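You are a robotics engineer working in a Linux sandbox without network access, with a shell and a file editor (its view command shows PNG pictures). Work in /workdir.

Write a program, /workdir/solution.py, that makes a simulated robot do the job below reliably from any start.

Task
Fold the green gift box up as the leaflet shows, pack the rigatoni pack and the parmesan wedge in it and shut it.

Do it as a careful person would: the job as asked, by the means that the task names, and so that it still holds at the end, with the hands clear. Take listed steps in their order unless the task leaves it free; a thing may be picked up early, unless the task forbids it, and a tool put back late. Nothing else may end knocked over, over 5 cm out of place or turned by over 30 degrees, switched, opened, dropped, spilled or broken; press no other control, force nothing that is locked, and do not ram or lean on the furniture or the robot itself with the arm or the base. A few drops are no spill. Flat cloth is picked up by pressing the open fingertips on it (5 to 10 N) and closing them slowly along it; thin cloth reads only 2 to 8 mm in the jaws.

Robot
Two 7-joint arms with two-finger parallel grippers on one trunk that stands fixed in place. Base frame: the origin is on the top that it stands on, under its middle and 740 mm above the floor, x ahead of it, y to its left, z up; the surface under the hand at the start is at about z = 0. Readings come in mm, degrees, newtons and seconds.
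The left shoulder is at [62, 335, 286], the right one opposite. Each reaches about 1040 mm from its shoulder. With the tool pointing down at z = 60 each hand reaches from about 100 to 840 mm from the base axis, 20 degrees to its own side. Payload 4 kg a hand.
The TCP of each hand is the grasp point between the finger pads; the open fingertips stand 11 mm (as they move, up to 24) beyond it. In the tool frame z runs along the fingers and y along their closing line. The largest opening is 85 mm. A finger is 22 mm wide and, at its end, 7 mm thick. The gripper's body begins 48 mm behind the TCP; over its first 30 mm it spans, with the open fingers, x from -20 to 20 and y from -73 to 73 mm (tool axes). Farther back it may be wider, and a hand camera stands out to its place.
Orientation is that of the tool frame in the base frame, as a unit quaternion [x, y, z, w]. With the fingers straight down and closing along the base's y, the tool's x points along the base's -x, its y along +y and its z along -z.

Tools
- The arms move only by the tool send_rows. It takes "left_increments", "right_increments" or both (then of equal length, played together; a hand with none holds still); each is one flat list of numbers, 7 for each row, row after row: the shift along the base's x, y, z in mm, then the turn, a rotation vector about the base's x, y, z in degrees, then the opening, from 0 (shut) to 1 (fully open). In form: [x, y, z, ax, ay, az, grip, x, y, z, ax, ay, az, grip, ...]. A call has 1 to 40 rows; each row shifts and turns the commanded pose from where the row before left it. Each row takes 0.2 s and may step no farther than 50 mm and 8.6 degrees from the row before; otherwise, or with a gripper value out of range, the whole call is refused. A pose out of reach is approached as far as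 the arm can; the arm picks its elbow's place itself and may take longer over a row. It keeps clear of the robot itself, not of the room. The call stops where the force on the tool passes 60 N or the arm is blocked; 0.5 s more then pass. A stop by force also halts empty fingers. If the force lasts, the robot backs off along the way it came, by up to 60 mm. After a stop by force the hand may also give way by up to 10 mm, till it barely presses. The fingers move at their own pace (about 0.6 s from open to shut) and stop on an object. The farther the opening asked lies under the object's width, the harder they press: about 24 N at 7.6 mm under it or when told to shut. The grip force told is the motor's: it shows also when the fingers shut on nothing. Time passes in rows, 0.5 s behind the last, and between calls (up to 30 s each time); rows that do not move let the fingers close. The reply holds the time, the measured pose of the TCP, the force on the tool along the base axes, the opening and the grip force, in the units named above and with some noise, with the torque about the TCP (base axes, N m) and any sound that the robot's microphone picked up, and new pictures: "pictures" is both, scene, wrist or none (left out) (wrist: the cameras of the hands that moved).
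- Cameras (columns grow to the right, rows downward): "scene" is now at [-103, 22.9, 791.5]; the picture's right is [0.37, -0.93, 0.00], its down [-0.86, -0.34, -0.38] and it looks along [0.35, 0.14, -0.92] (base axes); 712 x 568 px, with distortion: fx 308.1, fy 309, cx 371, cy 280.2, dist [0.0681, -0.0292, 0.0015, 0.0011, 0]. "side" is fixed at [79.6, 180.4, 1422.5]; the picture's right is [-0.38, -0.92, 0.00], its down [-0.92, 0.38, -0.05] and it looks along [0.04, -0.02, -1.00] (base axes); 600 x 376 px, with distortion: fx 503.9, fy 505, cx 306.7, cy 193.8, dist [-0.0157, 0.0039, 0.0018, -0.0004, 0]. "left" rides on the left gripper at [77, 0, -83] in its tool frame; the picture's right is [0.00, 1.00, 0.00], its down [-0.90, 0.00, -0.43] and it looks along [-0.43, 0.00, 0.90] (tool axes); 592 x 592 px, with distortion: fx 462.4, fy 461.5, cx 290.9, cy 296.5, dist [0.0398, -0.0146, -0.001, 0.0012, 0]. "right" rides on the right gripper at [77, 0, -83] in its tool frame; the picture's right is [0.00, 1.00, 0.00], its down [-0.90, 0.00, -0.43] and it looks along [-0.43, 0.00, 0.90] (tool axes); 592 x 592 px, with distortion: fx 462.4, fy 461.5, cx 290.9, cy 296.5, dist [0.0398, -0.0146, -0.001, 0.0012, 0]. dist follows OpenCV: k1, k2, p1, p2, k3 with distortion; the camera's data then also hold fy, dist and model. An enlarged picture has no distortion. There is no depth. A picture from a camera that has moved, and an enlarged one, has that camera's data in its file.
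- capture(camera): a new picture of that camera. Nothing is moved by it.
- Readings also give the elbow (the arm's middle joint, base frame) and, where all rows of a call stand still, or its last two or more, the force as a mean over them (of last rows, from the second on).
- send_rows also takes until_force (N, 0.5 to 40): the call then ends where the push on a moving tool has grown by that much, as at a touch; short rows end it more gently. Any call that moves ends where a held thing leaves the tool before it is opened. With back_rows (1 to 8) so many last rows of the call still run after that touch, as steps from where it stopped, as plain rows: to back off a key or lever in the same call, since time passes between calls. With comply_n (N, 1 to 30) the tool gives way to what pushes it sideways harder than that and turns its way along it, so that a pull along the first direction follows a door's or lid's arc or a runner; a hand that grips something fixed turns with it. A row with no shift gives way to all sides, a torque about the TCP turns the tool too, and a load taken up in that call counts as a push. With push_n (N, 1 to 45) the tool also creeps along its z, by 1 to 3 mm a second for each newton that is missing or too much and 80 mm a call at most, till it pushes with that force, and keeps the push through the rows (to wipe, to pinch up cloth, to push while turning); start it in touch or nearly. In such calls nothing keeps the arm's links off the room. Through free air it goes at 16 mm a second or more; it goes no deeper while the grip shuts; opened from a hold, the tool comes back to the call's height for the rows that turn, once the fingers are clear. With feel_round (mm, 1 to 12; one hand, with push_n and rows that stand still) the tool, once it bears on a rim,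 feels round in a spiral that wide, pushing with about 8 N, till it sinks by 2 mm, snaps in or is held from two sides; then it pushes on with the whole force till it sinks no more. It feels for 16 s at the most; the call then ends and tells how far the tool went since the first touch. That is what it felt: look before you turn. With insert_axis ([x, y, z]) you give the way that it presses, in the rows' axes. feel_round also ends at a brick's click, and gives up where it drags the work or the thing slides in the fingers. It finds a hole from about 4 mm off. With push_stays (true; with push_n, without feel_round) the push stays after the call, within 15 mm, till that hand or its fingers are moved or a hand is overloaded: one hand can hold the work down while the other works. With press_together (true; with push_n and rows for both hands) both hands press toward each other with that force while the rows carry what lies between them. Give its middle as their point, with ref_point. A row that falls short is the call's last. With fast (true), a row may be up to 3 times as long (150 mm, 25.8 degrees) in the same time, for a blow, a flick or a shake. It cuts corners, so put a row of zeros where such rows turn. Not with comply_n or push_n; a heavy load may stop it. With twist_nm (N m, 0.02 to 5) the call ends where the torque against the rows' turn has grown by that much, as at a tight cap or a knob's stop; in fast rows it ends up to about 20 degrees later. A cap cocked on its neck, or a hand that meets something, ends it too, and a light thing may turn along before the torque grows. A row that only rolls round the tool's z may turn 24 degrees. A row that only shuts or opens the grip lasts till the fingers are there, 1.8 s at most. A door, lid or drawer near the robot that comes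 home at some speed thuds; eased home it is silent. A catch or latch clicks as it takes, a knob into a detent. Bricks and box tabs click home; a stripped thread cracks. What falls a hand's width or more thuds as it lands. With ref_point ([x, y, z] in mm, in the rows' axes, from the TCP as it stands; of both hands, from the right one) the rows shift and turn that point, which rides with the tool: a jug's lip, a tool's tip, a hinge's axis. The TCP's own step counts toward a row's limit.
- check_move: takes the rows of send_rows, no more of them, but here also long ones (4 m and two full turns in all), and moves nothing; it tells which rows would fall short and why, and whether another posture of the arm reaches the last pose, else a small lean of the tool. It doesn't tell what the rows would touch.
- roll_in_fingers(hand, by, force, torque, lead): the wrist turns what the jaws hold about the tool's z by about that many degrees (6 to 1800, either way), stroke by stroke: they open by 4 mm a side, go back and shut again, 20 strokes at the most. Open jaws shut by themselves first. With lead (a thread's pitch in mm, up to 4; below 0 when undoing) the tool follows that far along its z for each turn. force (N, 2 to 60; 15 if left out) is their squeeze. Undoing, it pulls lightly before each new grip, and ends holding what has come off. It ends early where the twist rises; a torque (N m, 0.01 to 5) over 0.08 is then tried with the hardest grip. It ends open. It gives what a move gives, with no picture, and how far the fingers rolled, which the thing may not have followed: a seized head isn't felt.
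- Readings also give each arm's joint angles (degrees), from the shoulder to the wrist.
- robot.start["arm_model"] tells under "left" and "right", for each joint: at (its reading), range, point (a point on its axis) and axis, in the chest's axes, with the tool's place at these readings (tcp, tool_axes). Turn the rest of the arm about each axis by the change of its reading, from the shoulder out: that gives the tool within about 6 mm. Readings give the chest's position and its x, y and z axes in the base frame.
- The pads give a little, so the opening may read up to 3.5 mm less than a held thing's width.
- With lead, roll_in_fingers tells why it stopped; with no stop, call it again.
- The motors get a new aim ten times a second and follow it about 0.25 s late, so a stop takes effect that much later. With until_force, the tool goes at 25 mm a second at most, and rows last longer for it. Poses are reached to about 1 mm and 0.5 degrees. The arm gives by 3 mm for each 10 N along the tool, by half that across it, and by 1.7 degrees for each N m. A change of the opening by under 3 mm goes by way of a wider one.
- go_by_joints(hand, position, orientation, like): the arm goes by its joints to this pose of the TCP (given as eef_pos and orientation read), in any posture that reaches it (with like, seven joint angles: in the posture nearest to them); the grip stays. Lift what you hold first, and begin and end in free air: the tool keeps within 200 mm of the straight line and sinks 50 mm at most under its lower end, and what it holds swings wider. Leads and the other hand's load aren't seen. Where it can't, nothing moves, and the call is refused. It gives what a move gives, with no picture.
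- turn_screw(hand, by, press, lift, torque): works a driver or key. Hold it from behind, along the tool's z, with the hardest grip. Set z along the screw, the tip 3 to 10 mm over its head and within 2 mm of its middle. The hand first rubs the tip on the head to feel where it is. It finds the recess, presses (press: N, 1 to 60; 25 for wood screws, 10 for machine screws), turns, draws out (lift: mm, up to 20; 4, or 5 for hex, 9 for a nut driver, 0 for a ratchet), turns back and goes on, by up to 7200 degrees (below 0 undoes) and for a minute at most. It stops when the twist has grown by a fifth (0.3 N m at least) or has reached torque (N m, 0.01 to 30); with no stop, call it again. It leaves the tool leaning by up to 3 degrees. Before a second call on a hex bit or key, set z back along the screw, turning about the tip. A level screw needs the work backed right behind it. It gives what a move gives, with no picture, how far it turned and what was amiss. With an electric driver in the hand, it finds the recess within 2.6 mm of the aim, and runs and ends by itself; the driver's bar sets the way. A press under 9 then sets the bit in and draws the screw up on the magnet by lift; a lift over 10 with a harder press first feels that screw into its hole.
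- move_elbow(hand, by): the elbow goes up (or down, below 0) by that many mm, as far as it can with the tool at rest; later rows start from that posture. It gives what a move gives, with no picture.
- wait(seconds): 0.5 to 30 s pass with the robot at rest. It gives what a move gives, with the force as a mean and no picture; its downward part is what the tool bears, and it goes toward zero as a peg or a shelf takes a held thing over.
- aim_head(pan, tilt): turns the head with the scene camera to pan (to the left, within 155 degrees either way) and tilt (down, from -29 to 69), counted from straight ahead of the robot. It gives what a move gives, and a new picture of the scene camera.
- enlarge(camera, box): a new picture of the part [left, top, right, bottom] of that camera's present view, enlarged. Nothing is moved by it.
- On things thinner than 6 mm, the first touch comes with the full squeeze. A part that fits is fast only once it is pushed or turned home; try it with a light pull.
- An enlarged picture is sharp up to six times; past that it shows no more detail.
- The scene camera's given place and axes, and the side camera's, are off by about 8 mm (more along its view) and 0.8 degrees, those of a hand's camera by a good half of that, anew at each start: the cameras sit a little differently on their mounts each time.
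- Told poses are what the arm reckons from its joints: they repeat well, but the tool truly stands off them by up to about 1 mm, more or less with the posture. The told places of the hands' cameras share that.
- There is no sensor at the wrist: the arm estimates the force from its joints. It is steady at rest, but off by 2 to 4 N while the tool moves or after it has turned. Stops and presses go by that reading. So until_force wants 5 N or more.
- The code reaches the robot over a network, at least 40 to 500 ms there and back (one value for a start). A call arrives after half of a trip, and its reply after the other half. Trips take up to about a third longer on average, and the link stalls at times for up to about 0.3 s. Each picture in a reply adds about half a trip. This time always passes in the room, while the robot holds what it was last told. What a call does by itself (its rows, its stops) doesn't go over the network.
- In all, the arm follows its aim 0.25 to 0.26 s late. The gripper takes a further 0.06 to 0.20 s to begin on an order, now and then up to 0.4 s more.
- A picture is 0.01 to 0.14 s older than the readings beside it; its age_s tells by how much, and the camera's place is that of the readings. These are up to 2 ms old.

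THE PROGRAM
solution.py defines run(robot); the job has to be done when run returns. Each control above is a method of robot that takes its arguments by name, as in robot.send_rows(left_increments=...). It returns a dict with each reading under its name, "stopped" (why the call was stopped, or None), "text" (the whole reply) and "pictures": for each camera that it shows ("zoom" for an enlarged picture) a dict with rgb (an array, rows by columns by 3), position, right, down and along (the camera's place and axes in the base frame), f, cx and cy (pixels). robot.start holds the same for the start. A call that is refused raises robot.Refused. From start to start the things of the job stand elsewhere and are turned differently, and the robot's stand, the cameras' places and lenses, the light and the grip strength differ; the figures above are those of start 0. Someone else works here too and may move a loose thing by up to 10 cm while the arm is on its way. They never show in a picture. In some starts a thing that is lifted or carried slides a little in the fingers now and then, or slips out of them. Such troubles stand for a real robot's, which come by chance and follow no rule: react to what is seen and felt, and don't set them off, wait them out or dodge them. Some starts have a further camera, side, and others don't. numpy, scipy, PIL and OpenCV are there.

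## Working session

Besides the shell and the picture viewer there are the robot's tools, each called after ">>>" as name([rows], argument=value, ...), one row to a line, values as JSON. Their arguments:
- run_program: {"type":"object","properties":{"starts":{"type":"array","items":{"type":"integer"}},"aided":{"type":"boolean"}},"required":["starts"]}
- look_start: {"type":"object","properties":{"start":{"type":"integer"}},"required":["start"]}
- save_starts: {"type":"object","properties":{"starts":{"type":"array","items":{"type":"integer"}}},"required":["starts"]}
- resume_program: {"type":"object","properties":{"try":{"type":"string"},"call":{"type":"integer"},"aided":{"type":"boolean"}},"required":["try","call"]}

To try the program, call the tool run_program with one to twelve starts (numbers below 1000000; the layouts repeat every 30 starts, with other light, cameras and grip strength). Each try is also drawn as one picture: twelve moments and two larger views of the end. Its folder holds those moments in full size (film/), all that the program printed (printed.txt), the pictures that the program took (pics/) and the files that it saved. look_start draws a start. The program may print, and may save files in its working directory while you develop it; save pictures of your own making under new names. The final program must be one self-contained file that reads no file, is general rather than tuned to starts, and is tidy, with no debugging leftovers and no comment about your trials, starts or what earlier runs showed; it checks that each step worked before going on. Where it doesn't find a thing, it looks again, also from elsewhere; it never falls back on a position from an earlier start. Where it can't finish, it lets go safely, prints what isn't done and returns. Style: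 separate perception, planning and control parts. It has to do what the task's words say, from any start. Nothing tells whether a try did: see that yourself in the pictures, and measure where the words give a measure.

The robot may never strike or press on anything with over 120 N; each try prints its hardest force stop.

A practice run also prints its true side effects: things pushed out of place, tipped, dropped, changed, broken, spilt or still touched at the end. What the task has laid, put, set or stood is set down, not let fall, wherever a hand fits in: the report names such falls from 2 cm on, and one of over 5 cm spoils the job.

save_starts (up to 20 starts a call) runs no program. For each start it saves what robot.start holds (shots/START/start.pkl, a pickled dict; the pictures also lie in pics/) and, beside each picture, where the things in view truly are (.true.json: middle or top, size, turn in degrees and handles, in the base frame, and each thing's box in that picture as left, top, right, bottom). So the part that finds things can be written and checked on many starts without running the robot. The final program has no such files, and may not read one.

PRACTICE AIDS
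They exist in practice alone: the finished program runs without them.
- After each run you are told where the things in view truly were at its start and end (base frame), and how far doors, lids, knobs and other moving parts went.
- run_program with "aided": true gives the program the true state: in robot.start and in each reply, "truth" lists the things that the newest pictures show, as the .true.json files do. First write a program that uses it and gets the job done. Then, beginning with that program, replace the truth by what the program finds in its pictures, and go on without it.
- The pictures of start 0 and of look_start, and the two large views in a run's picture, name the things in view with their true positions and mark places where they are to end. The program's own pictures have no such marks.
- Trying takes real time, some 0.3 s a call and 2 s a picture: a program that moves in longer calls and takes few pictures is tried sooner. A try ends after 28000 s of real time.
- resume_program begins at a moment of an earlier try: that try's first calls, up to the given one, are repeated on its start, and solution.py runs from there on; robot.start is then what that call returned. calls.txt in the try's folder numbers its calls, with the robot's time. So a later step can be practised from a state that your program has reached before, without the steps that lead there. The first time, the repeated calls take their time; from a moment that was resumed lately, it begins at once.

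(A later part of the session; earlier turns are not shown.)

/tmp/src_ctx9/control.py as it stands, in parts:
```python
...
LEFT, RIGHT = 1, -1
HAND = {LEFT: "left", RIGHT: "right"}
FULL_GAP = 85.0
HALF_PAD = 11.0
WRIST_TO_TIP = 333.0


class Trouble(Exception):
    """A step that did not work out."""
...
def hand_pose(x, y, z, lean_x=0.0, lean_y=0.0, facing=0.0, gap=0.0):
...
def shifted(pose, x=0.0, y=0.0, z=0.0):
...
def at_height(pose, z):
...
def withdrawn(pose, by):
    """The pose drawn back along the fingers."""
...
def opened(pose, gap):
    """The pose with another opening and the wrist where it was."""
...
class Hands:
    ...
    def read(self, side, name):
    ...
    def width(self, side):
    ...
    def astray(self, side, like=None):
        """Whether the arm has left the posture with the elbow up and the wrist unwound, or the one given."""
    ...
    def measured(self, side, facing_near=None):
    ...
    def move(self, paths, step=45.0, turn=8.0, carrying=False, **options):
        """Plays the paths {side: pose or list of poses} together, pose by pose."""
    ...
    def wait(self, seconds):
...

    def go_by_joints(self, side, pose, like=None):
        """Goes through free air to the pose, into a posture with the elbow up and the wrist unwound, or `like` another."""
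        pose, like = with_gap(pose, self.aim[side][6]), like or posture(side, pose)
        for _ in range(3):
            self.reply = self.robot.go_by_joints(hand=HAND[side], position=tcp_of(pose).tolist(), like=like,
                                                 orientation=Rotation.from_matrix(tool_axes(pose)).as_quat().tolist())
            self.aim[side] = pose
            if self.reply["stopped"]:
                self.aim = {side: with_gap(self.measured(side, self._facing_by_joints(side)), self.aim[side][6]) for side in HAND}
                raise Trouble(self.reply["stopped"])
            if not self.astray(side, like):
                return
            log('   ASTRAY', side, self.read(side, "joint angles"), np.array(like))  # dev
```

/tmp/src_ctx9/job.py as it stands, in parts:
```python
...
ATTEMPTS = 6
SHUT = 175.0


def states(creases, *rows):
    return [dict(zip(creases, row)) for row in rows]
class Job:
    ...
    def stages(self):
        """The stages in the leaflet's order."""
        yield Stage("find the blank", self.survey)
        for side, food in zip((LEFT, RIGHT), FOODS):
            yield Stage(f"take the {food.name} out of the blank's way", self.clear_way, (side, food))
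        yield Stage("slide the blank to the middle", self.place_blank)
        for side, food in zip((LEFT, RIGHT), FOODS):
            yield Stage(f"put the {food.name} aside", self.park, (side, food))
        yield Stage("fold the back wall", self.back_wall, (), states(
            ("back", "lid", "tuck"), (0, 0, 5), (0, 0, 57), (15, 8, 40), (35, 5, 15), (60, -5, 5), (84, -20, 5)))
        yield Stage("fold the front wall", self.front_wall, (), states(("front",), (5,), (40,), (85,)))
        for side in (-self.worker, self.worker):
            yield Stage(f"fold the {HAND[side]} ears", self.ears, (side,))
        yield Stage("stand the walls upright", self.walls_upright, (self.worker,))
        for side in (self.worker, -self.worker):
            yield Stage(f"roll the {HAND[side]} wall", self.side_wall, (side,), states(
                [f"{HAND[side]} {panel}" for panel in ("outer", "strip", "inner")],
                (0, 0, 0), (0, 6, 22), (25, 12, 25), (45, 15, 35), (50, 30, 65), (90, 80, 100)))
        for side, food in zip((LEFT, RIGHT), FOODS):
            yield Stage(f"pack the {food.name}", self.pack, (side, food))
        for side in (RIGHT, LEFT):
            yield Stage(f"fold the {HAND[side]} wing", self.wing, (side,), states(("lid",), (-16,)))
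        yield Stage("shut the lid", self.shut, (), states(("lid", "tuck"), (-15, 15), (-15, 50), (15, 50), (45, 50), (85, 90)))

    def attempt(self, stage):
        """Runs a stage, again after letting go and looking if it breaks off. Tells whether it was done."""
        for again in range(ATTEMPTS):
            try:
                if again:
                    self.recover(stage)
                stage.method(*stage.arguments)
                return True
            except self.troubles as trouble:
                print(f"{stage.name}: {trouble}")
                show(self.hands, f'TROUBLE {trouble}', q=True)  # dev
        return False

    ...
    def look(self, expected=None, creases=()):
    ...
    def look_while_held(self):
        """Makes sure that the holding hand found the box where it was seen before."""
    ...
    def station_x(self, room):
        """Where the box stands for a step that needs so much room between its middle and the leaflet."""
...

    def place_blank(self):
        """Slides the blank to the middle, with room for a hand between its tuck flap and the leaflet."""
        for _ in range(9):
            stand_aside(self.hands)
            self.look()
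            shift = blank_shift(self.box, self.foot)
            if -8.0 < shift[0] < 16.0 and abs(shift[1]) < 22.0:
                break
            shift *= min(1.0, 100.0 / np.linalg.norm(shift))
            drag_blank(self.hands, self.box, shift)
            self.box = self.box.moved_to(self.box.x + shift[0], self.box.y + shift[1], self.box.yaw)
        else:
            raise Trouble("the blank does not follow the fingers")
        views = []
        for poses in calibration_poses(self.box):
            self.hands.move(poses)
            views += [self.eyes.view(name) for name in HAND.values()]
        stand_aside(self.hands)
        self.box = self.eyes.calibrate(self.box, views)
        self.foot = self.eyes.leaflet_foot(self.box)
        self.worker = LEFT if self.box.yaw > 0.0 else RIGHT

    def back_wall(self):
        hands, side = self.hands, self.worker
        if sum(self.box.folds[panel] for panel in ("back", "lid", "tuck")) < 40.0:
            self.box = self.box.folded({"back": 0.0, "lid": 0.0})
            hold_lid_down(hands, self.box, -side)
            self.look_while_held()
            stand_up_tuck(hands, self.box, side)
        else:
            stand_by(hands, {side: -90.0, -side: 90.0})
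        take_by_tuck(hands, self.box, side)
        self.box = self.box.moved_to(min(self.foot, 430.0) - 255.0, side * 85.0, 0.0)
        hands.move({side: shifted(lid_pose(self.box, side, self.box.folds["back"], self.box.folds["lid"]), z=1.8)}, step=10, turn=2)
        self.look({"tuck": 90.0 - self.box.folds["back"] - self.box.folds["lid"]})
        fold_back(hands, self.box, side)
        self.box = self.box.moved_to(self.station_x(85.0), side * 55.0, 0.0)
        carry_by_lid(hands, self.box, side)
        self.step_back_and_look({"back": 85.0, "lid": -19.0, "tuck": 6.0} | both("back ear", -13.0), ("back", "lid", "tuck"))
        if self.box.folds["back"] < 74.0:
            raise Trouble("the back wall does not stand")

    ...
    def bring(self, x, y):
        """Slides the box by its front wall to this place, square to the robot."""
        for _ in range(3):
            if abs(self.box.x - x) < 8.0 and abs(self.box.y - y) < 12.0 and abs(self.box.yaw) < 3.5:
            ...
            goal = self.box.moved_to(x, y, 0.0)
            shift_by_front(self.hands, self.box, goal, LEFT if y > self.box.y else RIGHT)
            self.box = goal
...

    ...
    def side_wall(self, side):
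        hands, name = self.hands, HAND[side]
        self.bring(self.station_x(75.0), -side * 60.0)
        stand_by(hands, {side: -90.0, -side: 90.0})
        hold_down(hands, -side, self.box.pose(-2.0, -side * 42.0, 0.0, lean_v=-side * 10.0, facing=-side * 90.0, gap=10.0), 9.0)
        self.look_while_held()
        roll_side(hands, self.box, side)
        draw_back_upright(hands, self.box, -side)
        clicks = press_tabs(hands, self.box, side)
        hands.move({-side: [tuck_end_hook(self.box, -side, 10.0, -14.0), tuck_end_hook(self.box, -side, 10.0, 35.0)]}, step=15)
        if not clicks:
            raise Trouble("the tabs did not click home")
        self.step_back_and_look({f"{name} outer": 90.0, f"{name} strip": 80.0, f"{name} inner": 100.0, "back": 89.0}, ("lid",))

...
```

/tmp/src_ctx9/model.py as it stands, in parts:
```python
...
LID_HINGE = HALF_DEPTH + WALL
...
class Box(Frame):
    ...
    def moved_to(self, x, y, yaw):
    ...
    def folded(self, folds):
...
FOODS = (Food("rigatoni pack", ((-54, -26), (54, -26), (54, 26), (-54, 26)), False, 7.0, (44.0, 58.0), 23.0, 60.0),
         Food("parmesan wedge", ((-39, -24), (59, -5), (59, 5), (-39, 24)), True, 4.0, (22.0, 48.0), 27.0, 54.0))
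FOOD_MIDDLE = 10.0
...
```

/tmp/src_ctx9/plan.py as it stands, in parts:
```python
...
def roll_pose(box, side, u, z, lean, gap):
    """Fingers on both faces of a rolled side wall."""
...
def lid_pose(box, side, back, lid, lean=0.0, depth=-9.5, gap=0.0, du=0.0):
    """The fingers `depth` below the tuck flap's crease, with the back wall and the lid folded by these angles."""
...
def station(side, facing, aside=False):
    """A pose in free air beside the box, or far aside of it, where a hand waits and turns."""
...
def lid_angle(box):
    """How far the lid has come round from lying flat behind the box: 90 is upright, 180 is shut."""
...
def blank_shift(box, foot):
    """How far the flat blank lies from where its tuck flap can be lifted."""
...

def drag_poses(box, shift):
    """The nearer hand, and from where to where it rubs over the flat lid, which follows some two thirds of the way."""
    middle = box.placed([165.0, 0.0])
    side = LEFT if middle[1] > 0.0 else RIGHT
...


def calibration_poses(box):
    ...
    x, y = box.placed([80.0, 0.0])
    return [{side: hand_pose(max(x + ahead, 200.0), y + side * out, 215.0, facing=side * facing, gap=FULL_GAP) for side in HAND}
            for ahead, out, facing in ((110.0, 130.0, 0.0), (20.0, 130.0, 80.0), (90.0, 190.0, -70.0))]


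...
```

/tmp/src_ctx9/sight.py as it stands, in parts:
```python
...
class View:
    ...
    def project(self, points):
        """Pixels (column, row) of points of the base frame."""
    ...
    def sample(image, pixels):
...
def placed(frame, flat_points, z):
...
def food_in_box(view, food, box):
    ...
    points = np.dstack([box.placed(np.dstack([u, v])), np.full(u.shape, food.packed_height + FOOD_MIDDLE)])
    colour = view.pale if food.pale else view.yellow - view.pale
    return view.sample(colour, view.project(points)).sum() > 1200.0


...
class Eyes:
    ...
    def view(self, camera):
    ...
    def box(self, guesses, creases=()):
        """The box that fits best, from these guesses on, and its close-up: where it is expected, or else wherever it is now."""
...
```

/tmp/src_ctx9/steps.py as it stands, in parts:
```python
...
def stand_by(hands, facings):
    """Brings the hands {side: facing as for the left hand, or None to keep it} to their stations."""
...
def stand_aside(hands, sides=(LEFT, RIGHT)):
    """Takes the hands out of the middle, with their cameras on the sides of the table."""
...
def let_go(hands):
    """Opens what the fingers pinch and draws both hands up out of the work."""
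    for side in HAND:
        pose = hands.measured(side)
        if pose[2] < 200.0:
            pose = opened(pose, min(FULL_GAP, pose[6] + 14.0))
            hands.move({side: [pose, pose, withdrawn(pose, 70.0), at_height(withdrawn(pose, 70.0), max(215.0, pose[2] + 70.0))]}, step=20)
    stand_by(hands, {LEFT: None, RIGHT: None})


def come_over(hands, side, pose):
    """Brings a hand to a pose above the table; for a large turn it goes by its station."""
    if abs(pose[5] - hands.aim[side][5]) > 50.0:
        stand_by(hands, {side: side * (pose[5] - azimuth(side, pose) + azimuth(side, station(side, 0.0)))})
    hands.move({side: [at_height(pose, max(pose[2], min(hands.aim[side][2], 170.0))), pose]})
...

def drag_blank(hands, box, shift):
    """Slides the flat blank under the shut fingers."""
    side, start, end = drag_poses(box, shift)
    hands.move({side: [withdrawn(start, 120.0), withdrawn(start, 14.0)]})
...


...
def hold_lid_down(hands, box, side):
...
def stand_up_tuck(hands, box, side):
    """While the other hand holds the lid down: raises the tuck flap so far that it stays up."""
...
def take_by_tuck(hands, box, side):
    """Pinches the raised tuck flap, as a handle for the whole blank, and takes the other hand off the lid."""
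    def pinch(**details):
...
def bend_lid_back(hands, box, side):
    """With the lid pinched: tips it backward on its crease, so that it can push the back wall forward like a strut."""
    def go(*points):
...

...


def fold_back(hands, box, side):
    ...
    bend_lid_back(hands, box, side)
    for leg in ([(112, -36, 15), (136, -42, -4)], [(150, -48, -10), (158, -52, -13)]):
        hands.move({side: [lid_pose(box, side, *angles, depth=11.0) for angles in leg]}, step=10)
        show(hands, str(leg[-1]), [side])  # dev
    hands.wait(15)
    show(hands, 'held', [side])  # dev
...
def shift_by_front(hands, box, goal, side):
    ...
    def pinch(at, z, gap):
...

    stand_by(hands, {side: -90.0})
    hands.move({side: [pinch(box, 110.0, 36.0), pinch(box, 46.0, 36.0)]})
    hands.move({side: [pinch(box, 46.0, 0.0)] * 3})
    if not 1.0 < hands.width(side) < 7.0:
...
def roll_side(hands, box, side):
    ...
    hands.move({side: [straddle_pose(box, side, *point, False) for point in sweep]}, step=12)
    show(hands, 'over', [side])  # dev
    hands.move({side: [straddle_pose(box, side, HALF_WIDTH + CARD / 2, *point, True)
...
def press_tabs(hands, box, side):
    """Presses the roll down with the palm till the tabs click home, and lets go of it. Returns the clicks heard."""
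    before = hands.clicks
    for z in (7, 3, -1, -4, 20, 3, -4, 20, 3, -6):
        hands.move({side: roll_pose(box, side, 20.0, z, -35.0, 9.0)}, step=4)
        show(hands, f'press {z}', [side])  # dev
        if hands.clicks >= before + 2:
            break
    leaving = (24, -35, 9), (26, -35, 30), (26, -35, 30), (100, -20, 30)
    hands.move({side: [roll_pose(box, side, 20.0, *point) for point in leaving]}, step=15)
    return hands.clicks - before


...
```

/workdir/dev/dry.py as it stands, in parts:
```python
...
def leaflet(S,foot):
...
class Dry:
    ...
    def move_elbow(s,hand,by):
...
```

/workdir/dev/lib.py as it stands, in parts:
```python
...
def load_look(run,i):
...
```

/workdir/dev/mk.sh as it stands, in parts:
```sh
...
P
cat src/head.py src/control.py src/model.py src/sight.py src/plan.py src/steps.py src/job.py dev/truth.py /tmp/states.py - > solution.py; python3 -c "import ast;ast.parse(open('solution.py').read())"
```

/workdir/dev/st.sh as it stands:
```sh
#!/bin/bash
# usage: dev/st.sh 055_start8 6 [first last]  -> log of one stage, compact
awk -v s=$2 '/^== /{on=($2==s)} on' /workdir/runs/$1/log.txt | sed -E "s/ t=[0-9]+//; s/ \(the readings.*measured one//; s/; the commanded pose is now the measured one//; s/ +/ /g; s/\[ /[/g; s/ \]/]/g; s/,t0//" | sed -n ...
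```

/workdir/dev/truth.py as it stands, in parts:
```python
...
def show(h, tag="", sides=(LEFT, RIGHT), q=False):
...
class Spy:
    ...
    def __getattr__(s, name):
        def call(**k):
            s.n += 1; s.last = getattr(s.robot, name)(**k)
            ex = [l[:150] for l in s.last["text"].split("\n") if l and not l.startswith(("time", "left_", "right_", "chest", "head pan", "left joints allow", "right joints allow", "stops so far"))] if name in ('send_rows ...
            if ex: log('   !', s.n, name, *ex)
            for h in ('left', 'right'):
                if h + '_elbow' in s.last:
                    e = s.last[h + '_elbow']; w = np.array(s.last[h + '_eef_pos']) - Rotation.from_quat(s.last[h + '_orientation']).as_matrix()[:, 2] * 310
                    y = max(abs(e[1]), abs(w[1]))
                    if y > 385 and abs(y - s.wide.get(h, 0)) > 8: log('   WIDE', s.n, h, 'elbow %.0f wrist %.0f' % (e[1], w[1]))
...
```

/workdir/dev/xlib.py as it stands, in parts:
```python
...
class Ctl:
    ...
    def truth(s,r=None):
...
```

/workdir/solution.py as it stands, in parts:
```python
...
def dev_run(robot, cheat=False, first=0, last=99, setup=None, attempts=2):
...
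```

```bash
cd /workdir; dev/st.sh 056_start24 3 | cut -c1-170; grep -n "^6[3-8]" runs/056_start24/calls.txt | cut -c1-200; dev/st.sh 056_start18 1 | cut -c1-200 | head; sed -n 1,14p runs/056_start18/calls.txt | cut -c1-150
```

```text
== 3 slide the blank to the middle call 32
 LOOK 1 call 35 true 47.8 166.5 31.9 err 3.4 -19.2 -0.0 share 0.80
dragged [1.3 -100.] |l e=[-1.6 -1.3 2.] F=[-2 9 9] w=0.0 q=[53 38 4 123 -14 39 -5] ey=124 | 38.1,106.0,25.1 
 LOOK 2 call 42 true 37.9 106.0 24.7 err 4.0 -19.2 0.2 share 0.89
dragged [0.9 -100.] |l e=[-2.8 -2.5 1.8] F=[-1 8 7] w=0.0 q=[66 38 4 118 -8 35 -6] ey=97 | 33.4,44.0,18.0 
 LOOK 3 call 51 true 33.3 44.2 17.8 err 3.7 -19.8 0.2 share 0.93
dragged [-0.7 -58.5] |l e=[1.1 -1.2 1.9] F=[-1 8 7] w=0.0 q=[63 35 -6 124 11 21 -16] ey=116 | 32.3,9.9,14.9 
 LOOK 4 call 59 true 32.1 9.8 14.9 err 3.7 -19.8 -0.0 share 0.93
 WIDE 66 left elbow 386 wrist 201
 CALIB err -2.0 0.9 -0.0 [0.6 0.3 0.1 -1.2 11.9 2.3] [-0.8 0.1 0.2 -0.7 0.4 -2.6] [-0. 0.3 0.8 -1.8 -3.1 1.1]
 FOOT 368 true 372 y 176 yaw 5
63:63 139.9 s send_rows
64:64 140.0 s capture
65:65 140.3 s capture
66:66 145.1 s send_rows
67:67 145.3 s capture
68:68 145.6 s capture
== 1 take the rigatoni pack out of the blank's way call 9
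 FOOD rigatoni pack ('left', 'scene', 'right') [179.3 232.7 36.9] (array([-5.9, -3.8]), -1)
 WIDE 12 left elbow 318 wrist 389
 FOOD rigatoni pack ['left'] [175.2 229.1 38.3] (array([-0.5, -3.5]), 0)
 FOOD rigatoni pack ['left'] [175.7 229.1 38.2] (array([-0.9, -3.3]), 0)
grip rigatoni pack |l e=[2.1 1.7 3.9] F=[-1 -2 5] w=54.1 q=[4 43 11 141 -44 37 13] ey=317 | 110.0,-117.0,1.9 
carried |l e=[2.4 0.8 3.4] F=[0 -1 1] w=54.1 q=[10 44 18 117 -10 56 15] ey=287 | 109.9,-116.9,1.9 
 FOOD rigatoni pack ('left', 'scene', 'right') [260.1 351.8 0.2] (array([0.9, -3.8]), 0)
1 1.5 s aim_head
2 5.0 s send_rows
3 15.7 s go_by_joints
4 19.7 s send_rows
5 27.1 s go_by_joints
6 28.6 s send_rows
7 29.0 s capture
8 29.9 s enlarge
9 30.6 s capture
10 31.9 s send_rows
11 32.2 s capture
12 35.7 s send_rows
13 36.0 s capture
14 37.9 s send_rows
```

```bash
cd /workdir; python3 - <<'E'
import re
def sub(f,a,b,n=1):
    s=open(f).read(); assert s.count(a)>=1,(f,a); assert n==0 or s.count(a)==n,(f,a,s.count(a)); open(f,'w').write(s.replace(a,b))
# control
sub('src/control.py','''    def go_by_joints(self, side, pose, like=None):''','''    def draw_elbow_in(self, side):
        """Raises an elbow that has swung out to the side, where the room may have a wall."""
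        if side * self.read(side, "elbow")[1] > WIDEST_ELBOW:
            self.reply = self.robot.move_elbow(hand=HAND[side], by=60.0)

    def go_by_joints(self, side, pose, like=None):''')
sub('src/control.py','WRIST_TO_TIP = 333.0\n','WRIST_TO_TIP = 333.0\nWIDEST_ELBOW = 360.0\n')
# sight
sub('src/sight.py','''    colour = view.pale if food.pale else view.yellow - view.pale
    return view.sample(colour, view.project(points)).sum() > 1200.0
''','''    patch = (view.sample(view.pale if food.pale else view.yellow, view.project(points)) > 0.5).astype(np.uint8)
    return cv2.morphologyEx(patch, cv2.MORPH_OPEN, np.ones((7, 7))).sum() > 900
''')
# plan
sub('src/plan.py','''def drag_poses(box, shift):
    """The nearer hand, and from where to where it rubs over the flat lid, which follows some two thirds of the way."""
    middle = box.placed([165.0, 0.0])''','''def drag_poses(box, shift, u):
    """The nearer hand, and from where to where it rubs over the flat card at `u`, which follows some two thirds of the way."""
    middle = box.placed([u, 0.0])''')
sub('src/plan.py','hand_pose(max(x + ahead, 200.0), y + side * out, 215.0','hand_pose(max(x + ahead, 200.0 + out - 130.0), y + side * out, 215.0')
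sub('src/plan.py','(90.0, 190.0, -70.0))]','(90.0, 180.0, -70.0))]')
# steps
sub('src/steps.py','''    for side in HAND:
        pose = hands.measured(side)
        if pose[2] < 200.0:
            pose = opened(pose, min(FULL_GAP, pose[6] + 14.0))
            hands.move({side: [pose, pose, withdrawn(pose, 70.0), at_height(withdrawn(pose, 70.0), max(215.0, pose[2] + 70.0))]}, step=20)
    stand_by(hands, {LEFT: None, RIGHT: None})
''','''    for side in HAND:
        hands.draw_elbow_in(side)
        pose = hands.measured(side)
        if pose[2] < 200.0:
            pose = opened(pose, min(FULL_GAP, pose[6] + 14.0))
            hands.move({side: [pose, pose, withdrawn(pose, 70.0), at_height(withdrawn(pose, 70.0), max(215.0, pose[2] + 70.0))]}, step=20)
    for side in HAND:
        if hands.astray(side):
            with suppress(hands.robot.Refused):
                hands.go_by_joints(side, station(side, -60.0))
    stand_by(hands, {LEFT: None, RIGHT: None})
''')
sub('src/steps.py','''def drag_blank(hands, box, shift):
    """Slides the flat blank under the shut fingers."""
    side, start, end = drag_poses(box, shift)''','''def drag_blank(hands, box, shift, u):
    """Slides the blank under the shut fingers."""
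    side, start, end = drag_poses(box, shift, u)''')
sub('src/steps.py','''    """With the lid pinched: tips it backward on its crease, so that it can push the back wall forward like a strut."""''',
'''    """With the lid pinched: tips it backward on its crease, so that it pushes the back wall past upright like a strut.
    If the lid buckles the other way instead, it prises the fingers open."""''')
sub('src/steps.py','''    for _ in range(3):
        go((80, 8, 4), (100, 6, -10))
        hands.wait(3)
        go((80, 4, 10), (60, 0, 36))
        go((63, -12, 44), (73, -25, 46))
        go((90, -32, 34))
        if hands.width(side) < 5.5:
            return
        go((73, -25, 40), (66, 0, 20))
''','''    for crease in (100, 110, 118):
        go((80, 8, 4), (crease, 6, 90 - crease))
        hands.wait(3)
        go((80, 4, 10), (58, 0, 38))
        go((61, -12, 45), (72, -26, 46))
        go((86, -46, 46))
        go((104, -46, 28), (120, -44, 10), (136, -43, -4))
        if hands.width(side) < 6.5:
            return
        go((105, -20, 0))
''')
sub('src/steps.py','''    for leg in ([(112, -36, 15), (136, -42, -4)], [(150, -48, -10), (158, -52, -13)]):
        hands.move({side: [lid_pose(box, side, *angles, depth=11.0) for angles in leg]}, step=10)
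        show(hands, str(leg[-1]), [side])  # dev
''','''    hands.move({side: [lid_pose(box, side, *angles, depth=11.0) for angles in ((150, -48, -10), (158, -52, -13))]}, step=10)
    show(hands, '158', [side])  # dev
''')
sub('src/steps.py','''    stand_by(hands, {side: -90.0})
    hands.move({side: [pinch(box, 110.0, 36.0), pinch(box, 46.0, 36.0)]})
''','''    stand_by(hands, {side: -90.0, -side: None})
    hands.move({side: [pinch(box, 110.0, 36.0), pinch(box, 46.0, 36.0)], -side: shifted(hands.aim[-side], y=-side * 50.0)})
''')
sub('src/steps.py','''    """Presses the roll down with the palm till the tabs click home, and lets go of it. Returns the clicks heard."""
    before = hands.clicks
''','''    """Presses the roll down with the palm till both tabs click home, and lets go of it."""
''')
sub('src/steps.py','if hands.clicks >= before + 2:','if hands.clicks >= 2:')
sub('src/steps.py','''    leaving = (24, -35, 9), (26, -35, 30), (26, -35, 30), (100, -20, 30)
    hands.move({side: [roll_pose(box, side, 20.0, *point) for point in leaving]}, step=15)
    return hands.clicks - before
''','''    leaving = (20, 24, -35, 9), (20, 26, -35, 30), (20, 26, -35, 30), (0, 130, -30, 30)
    hands.move({side: [roll_pose(box, side, *point) for point in leaving]}, step=15)
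    show(hands, 'left roll', [side], q=True)  # dev
''')
sub('src/steps.py',"show(hands, 'over', [side])  # dev","show(hands, 'over', [side], q=True)  # dev")
# job
sub('src/job.py','''(self.worker,))
        for side in (self.worker, -self.worker):
''','''(RIGHT,))
        for side in (RIGHT, LEFT):
''')
sub('src/job.py','''        for again in range(ATTEMPTS):
''','''        self.hands.clicks = 0
        for again in range(ATTEMPTS):
''')
sub('src/job.py','''    def place_blank(self):
        """Slides the blank to the middle, with room for a hand between its tuck flap and the leaflet."""
        for _ in range(9):
            stand_aside(self.hands)
            self.look()
            shift = blank_shift(self.box, self.foot)
            if -8.0 < shift[0] < 16.0 and abs(shift[1]) < 22.0:
                break
            shift *= min(1.0, 100.0 / np.linalg.norm(shift))
            drag_blank(self.hands, self.box, shift)
            self.box = self.box.moved_to(self.box.x + shift[0], self.box.y + shift[1], self.box.yaw)
        else:
            raise Trouble("the blank does not follow the fingers")
        views = []
''','''    def slide(self, shift_of, u):
        """Rubs over the blank at `u` till the shift that it still needs is small."""
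        for _ in range(9):
            stand_aside(self.hands)
            self.look()
            shift = shift_of(self.box)
            if -10.0 < shift[0] < 18.0 and abs(shift[1]) < 24.0:
                return
            shift *= min(1.0, 100.0 / np.linalg.norm(shift))
            drag_blank(self.hands, self.box, shift, u)
            self.box = self.box.moved_to(self.box.x + shift[0], self.box.y + shift[1], self.box.yaw)
        raise Trouble("the blank does not follow the fingers")

    def slide_to_middle(self):
        """Leaves room for a hand between the flat blank's tuck flap and the leaflet."""
        self.slide(lambda box: blank_shift(box, self.foot), LID_HINGE + 48.0)

    def place_blank(self):
        self.slide_to_middle()
        views = []
''')
sub('src/job.py','''        hands, side = self.hands, self.worker
        if sum(self.box.folds[panel] for panel in ("back", "lid", "tuck")) < 40.0:
            self.box = self.box.folded({"back": 0.0, "lid": 0.0})
            hold_lid_down(hands, self.box, -side)
            self.look_while_held()
            stand_up_tuck(hands, self.box, side)
        else:
            stand_by(hands, {side: -90.0, -side: 90.0})
        take_by_tuck(hands, self.box, side)
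        self.box = self.box.moved_to(min(self.foot, 430.0) - 255.0, side * 85.0, 0.0)
''','''        hands, side = self.hands, self.worker
        x, y = min(self.foot, 430.0) - 255.0, side * 85.0
        if lid_angle(self.box) + self.box.folds["tuck"] < 40.0:
            self.box = self.box.folded({"back": 0.0, "lid": 0.0})
            if np.abs(blank_shift(self.box, self.foot)).max() > 35.0:
                self.slide_to_middle()
            hold_lid_down(hands, self.box, -side)
            self.look_while_held()
            stand_up_tuck(hands, self.box, side)
        else:
            if lid_angle(self.box) > 15.0:
                self.slide(lambda box: np.array([x - box.x, y - box.y]), -15.0)
            stand_by(hands, {side: -90.0, -side: 90.0})
        take_by_tuck(hands, self.box, side)
        self.box = self.box.moved_to(x, y, 0.0)
''')
sub('src/job.py','LEFT if y > self.box.y else RIGHT','LEFT if y + self.box.y < 0.0 else RIGHT')
sub('src/job.py','''        hands, name = self.hands, HAND[side]
        self.bring(self.station_x(75.0), -side * 60.0)
''','''        hands, name = self.hands, HAND[side]
        if hands.clicks and self.box.folds[f"{name} outer"] > 75.0:
            return
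        self.bring(self.station_x(75.0), ROLLING_PLACE[side])
''')
sub('src/job.py','clicks = press_tabs(hands, self.box, side)','press_tabs(hands, self.box, side)')
sub('src/job.py','''        if not clicks:
''','''        hands.go_by_joints(side, station(side, -90.0))
        if not hands.clicks:
''')
sub('src/job.py','SHUT = 175.0\n','''SHUT = 175.0
# The y of the box while a side wall is rolled. It leaves the arm room to lean out without its elbow passing the table's side.
ROLLING_PLACE = {RIGHT: 60.0, LEFT: -115.0}
''')
sub('dev/truth.py','''            for h in ('left', 'right'):
                if h + '_elbow' in s.last:''','''            for h in ('left',):
                if h + '_elbow' in s.last:''')
sub('dev/truth.py','y = max(abs(e[1]), abs(w[1]))','y = max(abs(e[1]) + 25, abs(w[1]))')
sub('dev/truth.py','"stops so far"))]','"stops so far", "hardest press"))]')
E
cat > /tmp/f2.py <<'E'
import sys; sys.path.insert(0,'/workdir/dev')
from lib import *
for r,i in (('056_start24',25),('056_start20',29),('056_start20',31),('056_start9',23),('056_start9',25),('056_start0',23),('056_start0',26),('056_start0',21),('056_start9',20)):
    d=load_look(r,i); v=d['view']; b=d['T']; o=[]
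    for food in FOODS:
        u,w = np.meshgrid(np.arange(-40.0, 46.0), np.arange(-72.0, 73.0))
        points = np.dstack([b.placed(np.dstack([u, w])), np.full(u.shape, food.packed_height + FOOD_MIDDLE)])
        patch = (v.sample(v.pale if food.pale else v.yellow, v.project(points)) > 0.5).astype(np.uint8)
        o+=[int(cv2.morphologyEx(patch, cv2.MORPH_OPEN, np.ones((k, k))).sum()) for k in (5,7)]
    print(r,i,o)
E
python3 /tmp/f2.py
```

```text
056_start24 25 [3634, 3601, 95, 0]
056_start20 29 [4018, 3991, 0, 0]
056_start20 31 [4465, 4370, 2159, 2036]
056_start9 23 [4053, 3816, 0, 0]
056_start9 25 [4806, 4487, 2062, 1838]
056_start0 23 [3912, 3885, 0, 0]
056_start0 26 [4564, 4436, 2067, 1979]
056_start0 21 [0, 0, 0, 0]
056_start9 20 [75, 0, 0, 0]
```

```bash
cd /workdir; python3 - <<'E'
def sub(f,a,b,n=1):
    s=open(f).read(); assert s.count(a)==n,(f,a,s.count(a)); open(f,'w').write(s.replace(a,b))
sub('src/job.py','''        self.hands.clicks = 0
        for again''','''        for again''')
sub('src/job.py','''            return
        self.bring(self.station_x(75.0), ROLLING''','''            return
        hands.clicks = 0
        self.bring(self.station_x(75.0), ROLLING''')
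E
dev/mk.sh <<'E'
def run(robot): dev_run(robot, attempts=3)
E
python3 -m pyflakes solution.py 2>/dev/null | head
```

```text
(no output)
```

>>> run_program(starts=[5,18,27,8,1,2,3,4,6,7,10,11], aided=true)

```text
start 5: the program ran to its end; ended at 1167 s after 420 calls; force stops 0; side effects: none; picture: runs/057_start5/film.png
truly, at the start (base frame, mm): green gift box middle [108.0, -162.0, 2.0], turned -76.0 degrees; rigatoni pack middle [198.0, 126.0, 10.0], turned 94.0 degrees; green gift box inside top [112.0, -162.0, 3.0], turned -76.0 degrees; parmesan wedge middle [285.0, -415.0, 9.0], turned -40.0 degrees; leaflet middle [503.0, -150.0, 133.0], turned -83.0 degrees; green gift box tuck flap middle [350.0, -103.0, 2.0], turned to -0.0 degrees (shut 90.0, open 0.0); green gift box left lid wing middle [249.0, -25.0, 2.0], turned to 0.0 degrees (shut 90.0, open 0.0); green gift box lid middle [272.0, -122.0, 2.0], turned to -0.0 degrees (shut 90.0, open 0.0); green gift box left back ear middle [164.0, -37.0, 2.0], turned to 0.0 degrees (shut 90.0, open 0.0); green gift box right lid wing middle [297.0, -219.0, 2.0], turned to 0.0 degrees (shut 90.0, open 0.0); green gift box back wall middle [191.0, -142.0, 2.0], turned to -0.0 degrees (shut 90.0, open 0.0); green gift box right back ear middle [216.0, -248.0, 2.0], turned to 0.0 degrees (shut 90.0, open 0.0); green gift box left outer wall middle [79.0, -46.0, 2.0], turned to -0.0 degrees (shut 90.0, open 0.0); green gift box left wall top middle [71.0, -12.0, 2.0], turned to 0.0 degrees (shut 90.0, open 0.0); green gift box left inner wall middle [63.0, 21.0, 2.0], turned to 0.0 degrees (shut 90.0, open 0.0); green gift box right inner wall middle [153.0, -346.0, 2.0], turned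 to 0.0 degrees (shut 90.0, open 0.0)
truly, at the end (base frame, mm): green gift box middle [296.0, 1.0, 2.0], turned -91.0 degrees; rigatoni pack middle [297.0, -1.0, 13.0], turned -91.0 degrees; green gift box inside top [300.0, 1.0, 3.0], turned -91.0 degrees; parmesan wedge middle [299.0, 19.0, 31.0], turned 89.0 degrees; green gift box left wall top middle [298.0, 86.0, 65.0], turned to 79.9 degrees (shut 90.0, open 0.0); green gift box right wall top middle [294.0, -84.0, 65.0], turned to 78.7 degrees (shut 90.0, open 0.0); green gift box left outer wall middle [298.0, 90.0, 33.0], turned to 89.6 degrees (shut 90.0, open 0.0); green gift box left front ear middle [267.0, 87.0, 32.0], turned to 89.5 degrees (shut 90.0, open 0.0); green gift box left lid wing middle [299.0, 77.0, 39.0], turned to 93.7 degrees (shut 90.0, open 0.0); green gift box left inner wall middle [298.0, 83.0, 35.0], turned to 99.3 degrees (shut 90.0, open 0.0); green gift box left back ear middle [327.0, 86.0, 31.0], turned to 89.5 degrees (shut 90.0, open 0.0); green gift box right outer wall middle [294.0, -87.0, 33.0], turned to 89.7 degrees (shut 90.0, open 0.0); green gift box right lid wing middle [295.0, -74.0, 39.0], turned to 94.5 degrees (shut 90.0, open 0.0); green gift box right inner wall middle [294.0, -80.0, 35.0], turned to 100.5 degrees (shut 90.0, open 0.0); green gift box right front ear middle [264.0, -83.0, 32.0], turned to 89.5 degrees (shut 90.0, open 0.0); green gift box right back ear middle [324.0, -85.0, 31.0], turned to 89.5 degrees (shut 90.0, open 0.0)
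truly, parts that move: green gift box tuck flap turns from 90 (shut) to 0 (open) degrees: -0 at the start, -6.9 to 119.6 on the way, 88.3 at the end; green gift box left lid wing turns from 90 (shut) to 0 (open) degrees: 0 at the start, 0 to 158.2 on the way, 93.7 at the end; green gift box lid turns from 90 (shut) to 0 (open) degrees: -0 at the start, -42.7 to 91.3 on the way, 91.3 at the end; green gift box left back ear turns from 90 (shut) to 0 (open) degrees: 0 at the start, -32 to 148 on the way, 89.5 at the end; green gift box right lid wing turns from 90 (shut) to 0 (open) degrees: 0 at the start, -1.5 to 159.9 on the way, 94.5 at the end; green gift box back wall turns from 90 (shut) to 0 (open) degrees: -0 at the start, -0.1 to 149.2 on the way, 91.2 at the end; green gift box right back ear turns from 90 (shut) to 0 (open) degrees: 0 at the start, -32 to 146.1 on the way, 89.5 at the end; green gift box left outer wall turns from 90 (shut) to 0 (open) degrees: -0 at the start, -0.1 to 90.5 on the way, 89.6 at the end
done 419

start 18: the program ran to its end; ended at 1237 s after 438 calls; force stops 0; side effects: none; picture: runs/057_start18/film.png
truly, at the start (base frame, mm): green gift box middle [110.0, -117.0, 2.0], turned -88.0 degrees; rigatoni pack middle [177.0, 226.0, 10.0], turned -142.0 degrees; green gift box inside top [114.0, -117.0, 3.0], turned -88.0 degrees; parmesan wedge middle [292.0, -472.0, 9.0], turned -169.0 degrees; leaflet middle [519.0, -194.0, 133.0], turned -92.0 degrees; green gift box tuck flap middle [359.0, -109.0, 2.0], turned to -0.0 degrees (shut 90.0, open 0.0); green gift box lid middle [279.0, -112.0, 2.0], turned to -0.0 degrees (shut 90.0, open 0.0); green gift box left lid wing middle [276.0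, -11.0, 2.0], turned to 0.0 degrees (shut 90.0, open 0.0); green gift box right lid wing middle [283.0, -212.0, 2.0], turned to 0.0 degrees (shut 90.0, open 0.0); green gift box back wall middle [196.0, -114.0, 2.0], turned to -0.0 degrees (shut 90.0, open 0.0); green gift box left back ear middle [190.0, -6.0, 2.0], turned to 0.0 degrees (shut 90.0, open 0.0); green gift box right back ear middle [198.0, -223.0, 2.0], turned to 0.0 degrees (shut 90.0, open 0.0); green gift box right inner wall middle [116.0, -306.0, 2.0], turned to 0.0 degrees (shut 90.0, open 0.0)
truly, at the end (base frame, mm): green gift box middle [302.0, -1.0, 2.0], turned -90.0 degrees; rigatoni pack middle [301.0, -1.0, 13.0], turned 89.0 degrees; green gift box inside top [306.0, -1.0, 3.0], turned -90.0 degrees; parmesan wedge middle [306.0, -9.0, 31.0], turned -90.0 degrees; green gift box left wall top middle [302.0, 84.0, 65.0], turned to 79.5 degrees (shut 90.0, open 0.0); green gift box right wall top middle [301.0, -86.0, 65.0], turned to 78.0 degrees (shut 90.0, open 0.0); green gift box left outer wall middle [302.0, 87.0, 33.0], turned to 89.6 degrees (shut 90.0, open 0.0); green gift box left front ear middle [272.0, 84.0, 32.0], turned to 89.5 degrees (shut 90.0, open 0.0); green gift box left lid wing middle [303.0, 74.0, 39.0], turned to 93.8 degrees (shut 90.0, open 0.0); green gift box left inner wall middle [302.0, 80.0, 35.0], turned to 99.7 degrees (shut 90.0, open 0.0); green gift box left back ear middle [332.0, 84.0, 31.0], turned to 89.5 degrees (shut 90.0, open 0.0); green gift box right outer wall middle [301.0, -90.0, 33.0], turned to 89.7 degrees (shut 90.0, open 0.0); green gift box right front ear middle [270.0, -86.0, 32.0], turned to 89.5 degrees (shut 90.0, open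 0.0); green gift box right inner wall middle [301.0, -83.0, 35.0], turned to 101.2 degrees (shut 90.0, open 0.0); green gift box right lid wing middle [302.0, -76.0, 39.0], turned to 95.3 degrees (shut 90.0, open 0.0); green gift box right back ear middle [331.0, -86.0, 31.0], turned to 89.5 degrees (shut 90.0, open 0.0)
truly, parts that move: green gift box tuck flap turns from 90 (shut) to 0 (open) degrees: -0 at the start, -7.5 to 118.6 on the way, 88.3 at the end; green gift box lid turns from 90 (shut) to 0 (open) degrees: -0 at the start, -43.2 to 91.3 on the way, 91.3 at the end; green gift box left lid wing turns from 90 (shut) to 0 (open) degrees: 0 at the start, 0 to 157.7 on the way, 93.8 at the end; green gift box right lid wing turns from 90 (shut) to 0 (open) degrees: 0 at the start, -4.1 to 159.8 on the way, 95.3 at the end; green gift box back wall turns from 90 (shut) to 0 (open) degrees: -0 at the start, -0.1 to 149.7 on the way, 91.2 at the end; green gift box left back ear turns from 90 (shut) to 0 (open) degrees: 0 at the start, -34.4 to 146 on the way, 89.5 at the end; green gift box right back ear turns from 90 (shut) to 0 (open) degrees: 0 at the start, -34.4 to 145 on the way, 89.5 at the end; green gift box right inner wall turns from 90 (shut) to 0 (open) degrees: 0 at the start, 0 to 139.1 on the way, 101.2 at the end
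done 437

start 27: the program ran to its end; ended at 1114 s after 422 calls; force stops 0; side effects: none; picture: runs/057_start27/film.png
truly, at the start (base frame, mm): green gift box middle [152.0, -148.0, 2.0], turned -56.0 degrees; rigatoni pack middle [256.0, 202.0, 10.0], turned 121.0 degrees; green gift box inside top [155.0, -146.0, 3.0], turned -56.0 degrees; parmesan wedge middle [401.0, -357.0, 9.0], turned -98.0 degrees; leaflet middle [516.0, 34.0, 133.0], turned -87.0 degrees; green gift box tuck flap middle [359.0, -8.0, 2.0], turned to -0.0 degrees (shut 90.0, open 0.0); green gift box lid middle [292.0, -53.0, 2.0], turned to -0.0 degrees (shut 90.0, open 0.0); green gift box right lid wing middle [348.0, -136.0, 2.0], turned to 0.0 degrees (shut 90.0, open 0.0); green gift box left lid wing middle [236.0, 30.0, 2.0], turned to 0.0 degrees (shut 90.0, open 0.0); green gift box back wall middle [223.0, -100.0, 2.0], turned to -0.0 degrees (shut 90.0, open 0.0); green gift box right back ear middle [282.0, -191.0, 2.0], turned to 0.0 degrees (shut 90.0, open 0.0); green gift box left back ear middle [161.0, -11.0, 2.0], turned to 0.0 degrees (shut 90.0, open 0.0); green gift box right outer wall middle [219.0, -247.0, 2.0], turned to -0.0 degrees (shut 90.0, open 0.0); green gift box left outer wall middle [85.0, -48.0, 2.0], turned to -0.0 degrees (shut 90.0, open 0.0); green gift box right wall top middle [238.0, -276.0, 2.0], turned to 0.0 degrees (shut 90.0, open 0.0); green gift box left wall top middle [65.0, -19.0, 2.0], turned to 0.0 degrees (shut 90.0, open 0.0)
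truly, at the end (base frame, mm): green gift box middle [294.0, 0.0, 2.0], turned -90.0 degrees; rigatoni pack middle [300.0, -4.0, 13.0], turned -91.0 degrees; green gift box inside top [298.0, 0.0, 3.0], turned -90.0 degrees; parmesan wedge middle [301.0, -19.0, 31.0], turned -89.0 degrees; green gift box left wall top middle [295.0, 85.0, 65.0], turned to 82.9 degrees (shut 90.0, open 0.0); green gift box right wall top middle [294.0, -85.0, 65.0], turned to 78.5 degrees (shut 90.0, open 0.0); green gift box left outer wall middle [295.0, 88.0, 33.0], turned to 89.6 degrees (shut 90.0, open 0.0); green gift box left lid wing middle [296.0, 75.0, 39.0], turned to 94.5 degrees (shut 90.0, open 0.0); green gift box left front ear middle [264.0, 85.0, 32.0], turned to 89.5 degrees (shut 90.0, open 0.0); green gift box left inner wall middle [295.0, 81.0, 34.0], turned to 96.4 degrees (shut 90.0, open 0.0); green gift box left back ear middle [324.0, 85.0, 31.0], turned to 89.5 degrees (shut 90.0, open 0.0); green gift box right outer wall middle [294.0, -89.0, 33.0], turned to 89.7 degrees (shut 90.0, open 0.0); green gift box right inner wall middle [294.0, -82.0, 35.0], turned to 100.7 degrees (shut 90.0, open 0.0); green gift box right lid wing middle [295.0, -75.0, 39.0], turned to 95.4 degrees (shut 90.0, open 0.0); green gift box right front ear middle [264.0, -85.0, 32.0], turned to 89.5 degrees (shut 90.0, open 0.0); green gift box right back ear middle [324.0, -86.0, 31.0], turned to 89.5 degrees (shut 90.0, open 0.0)
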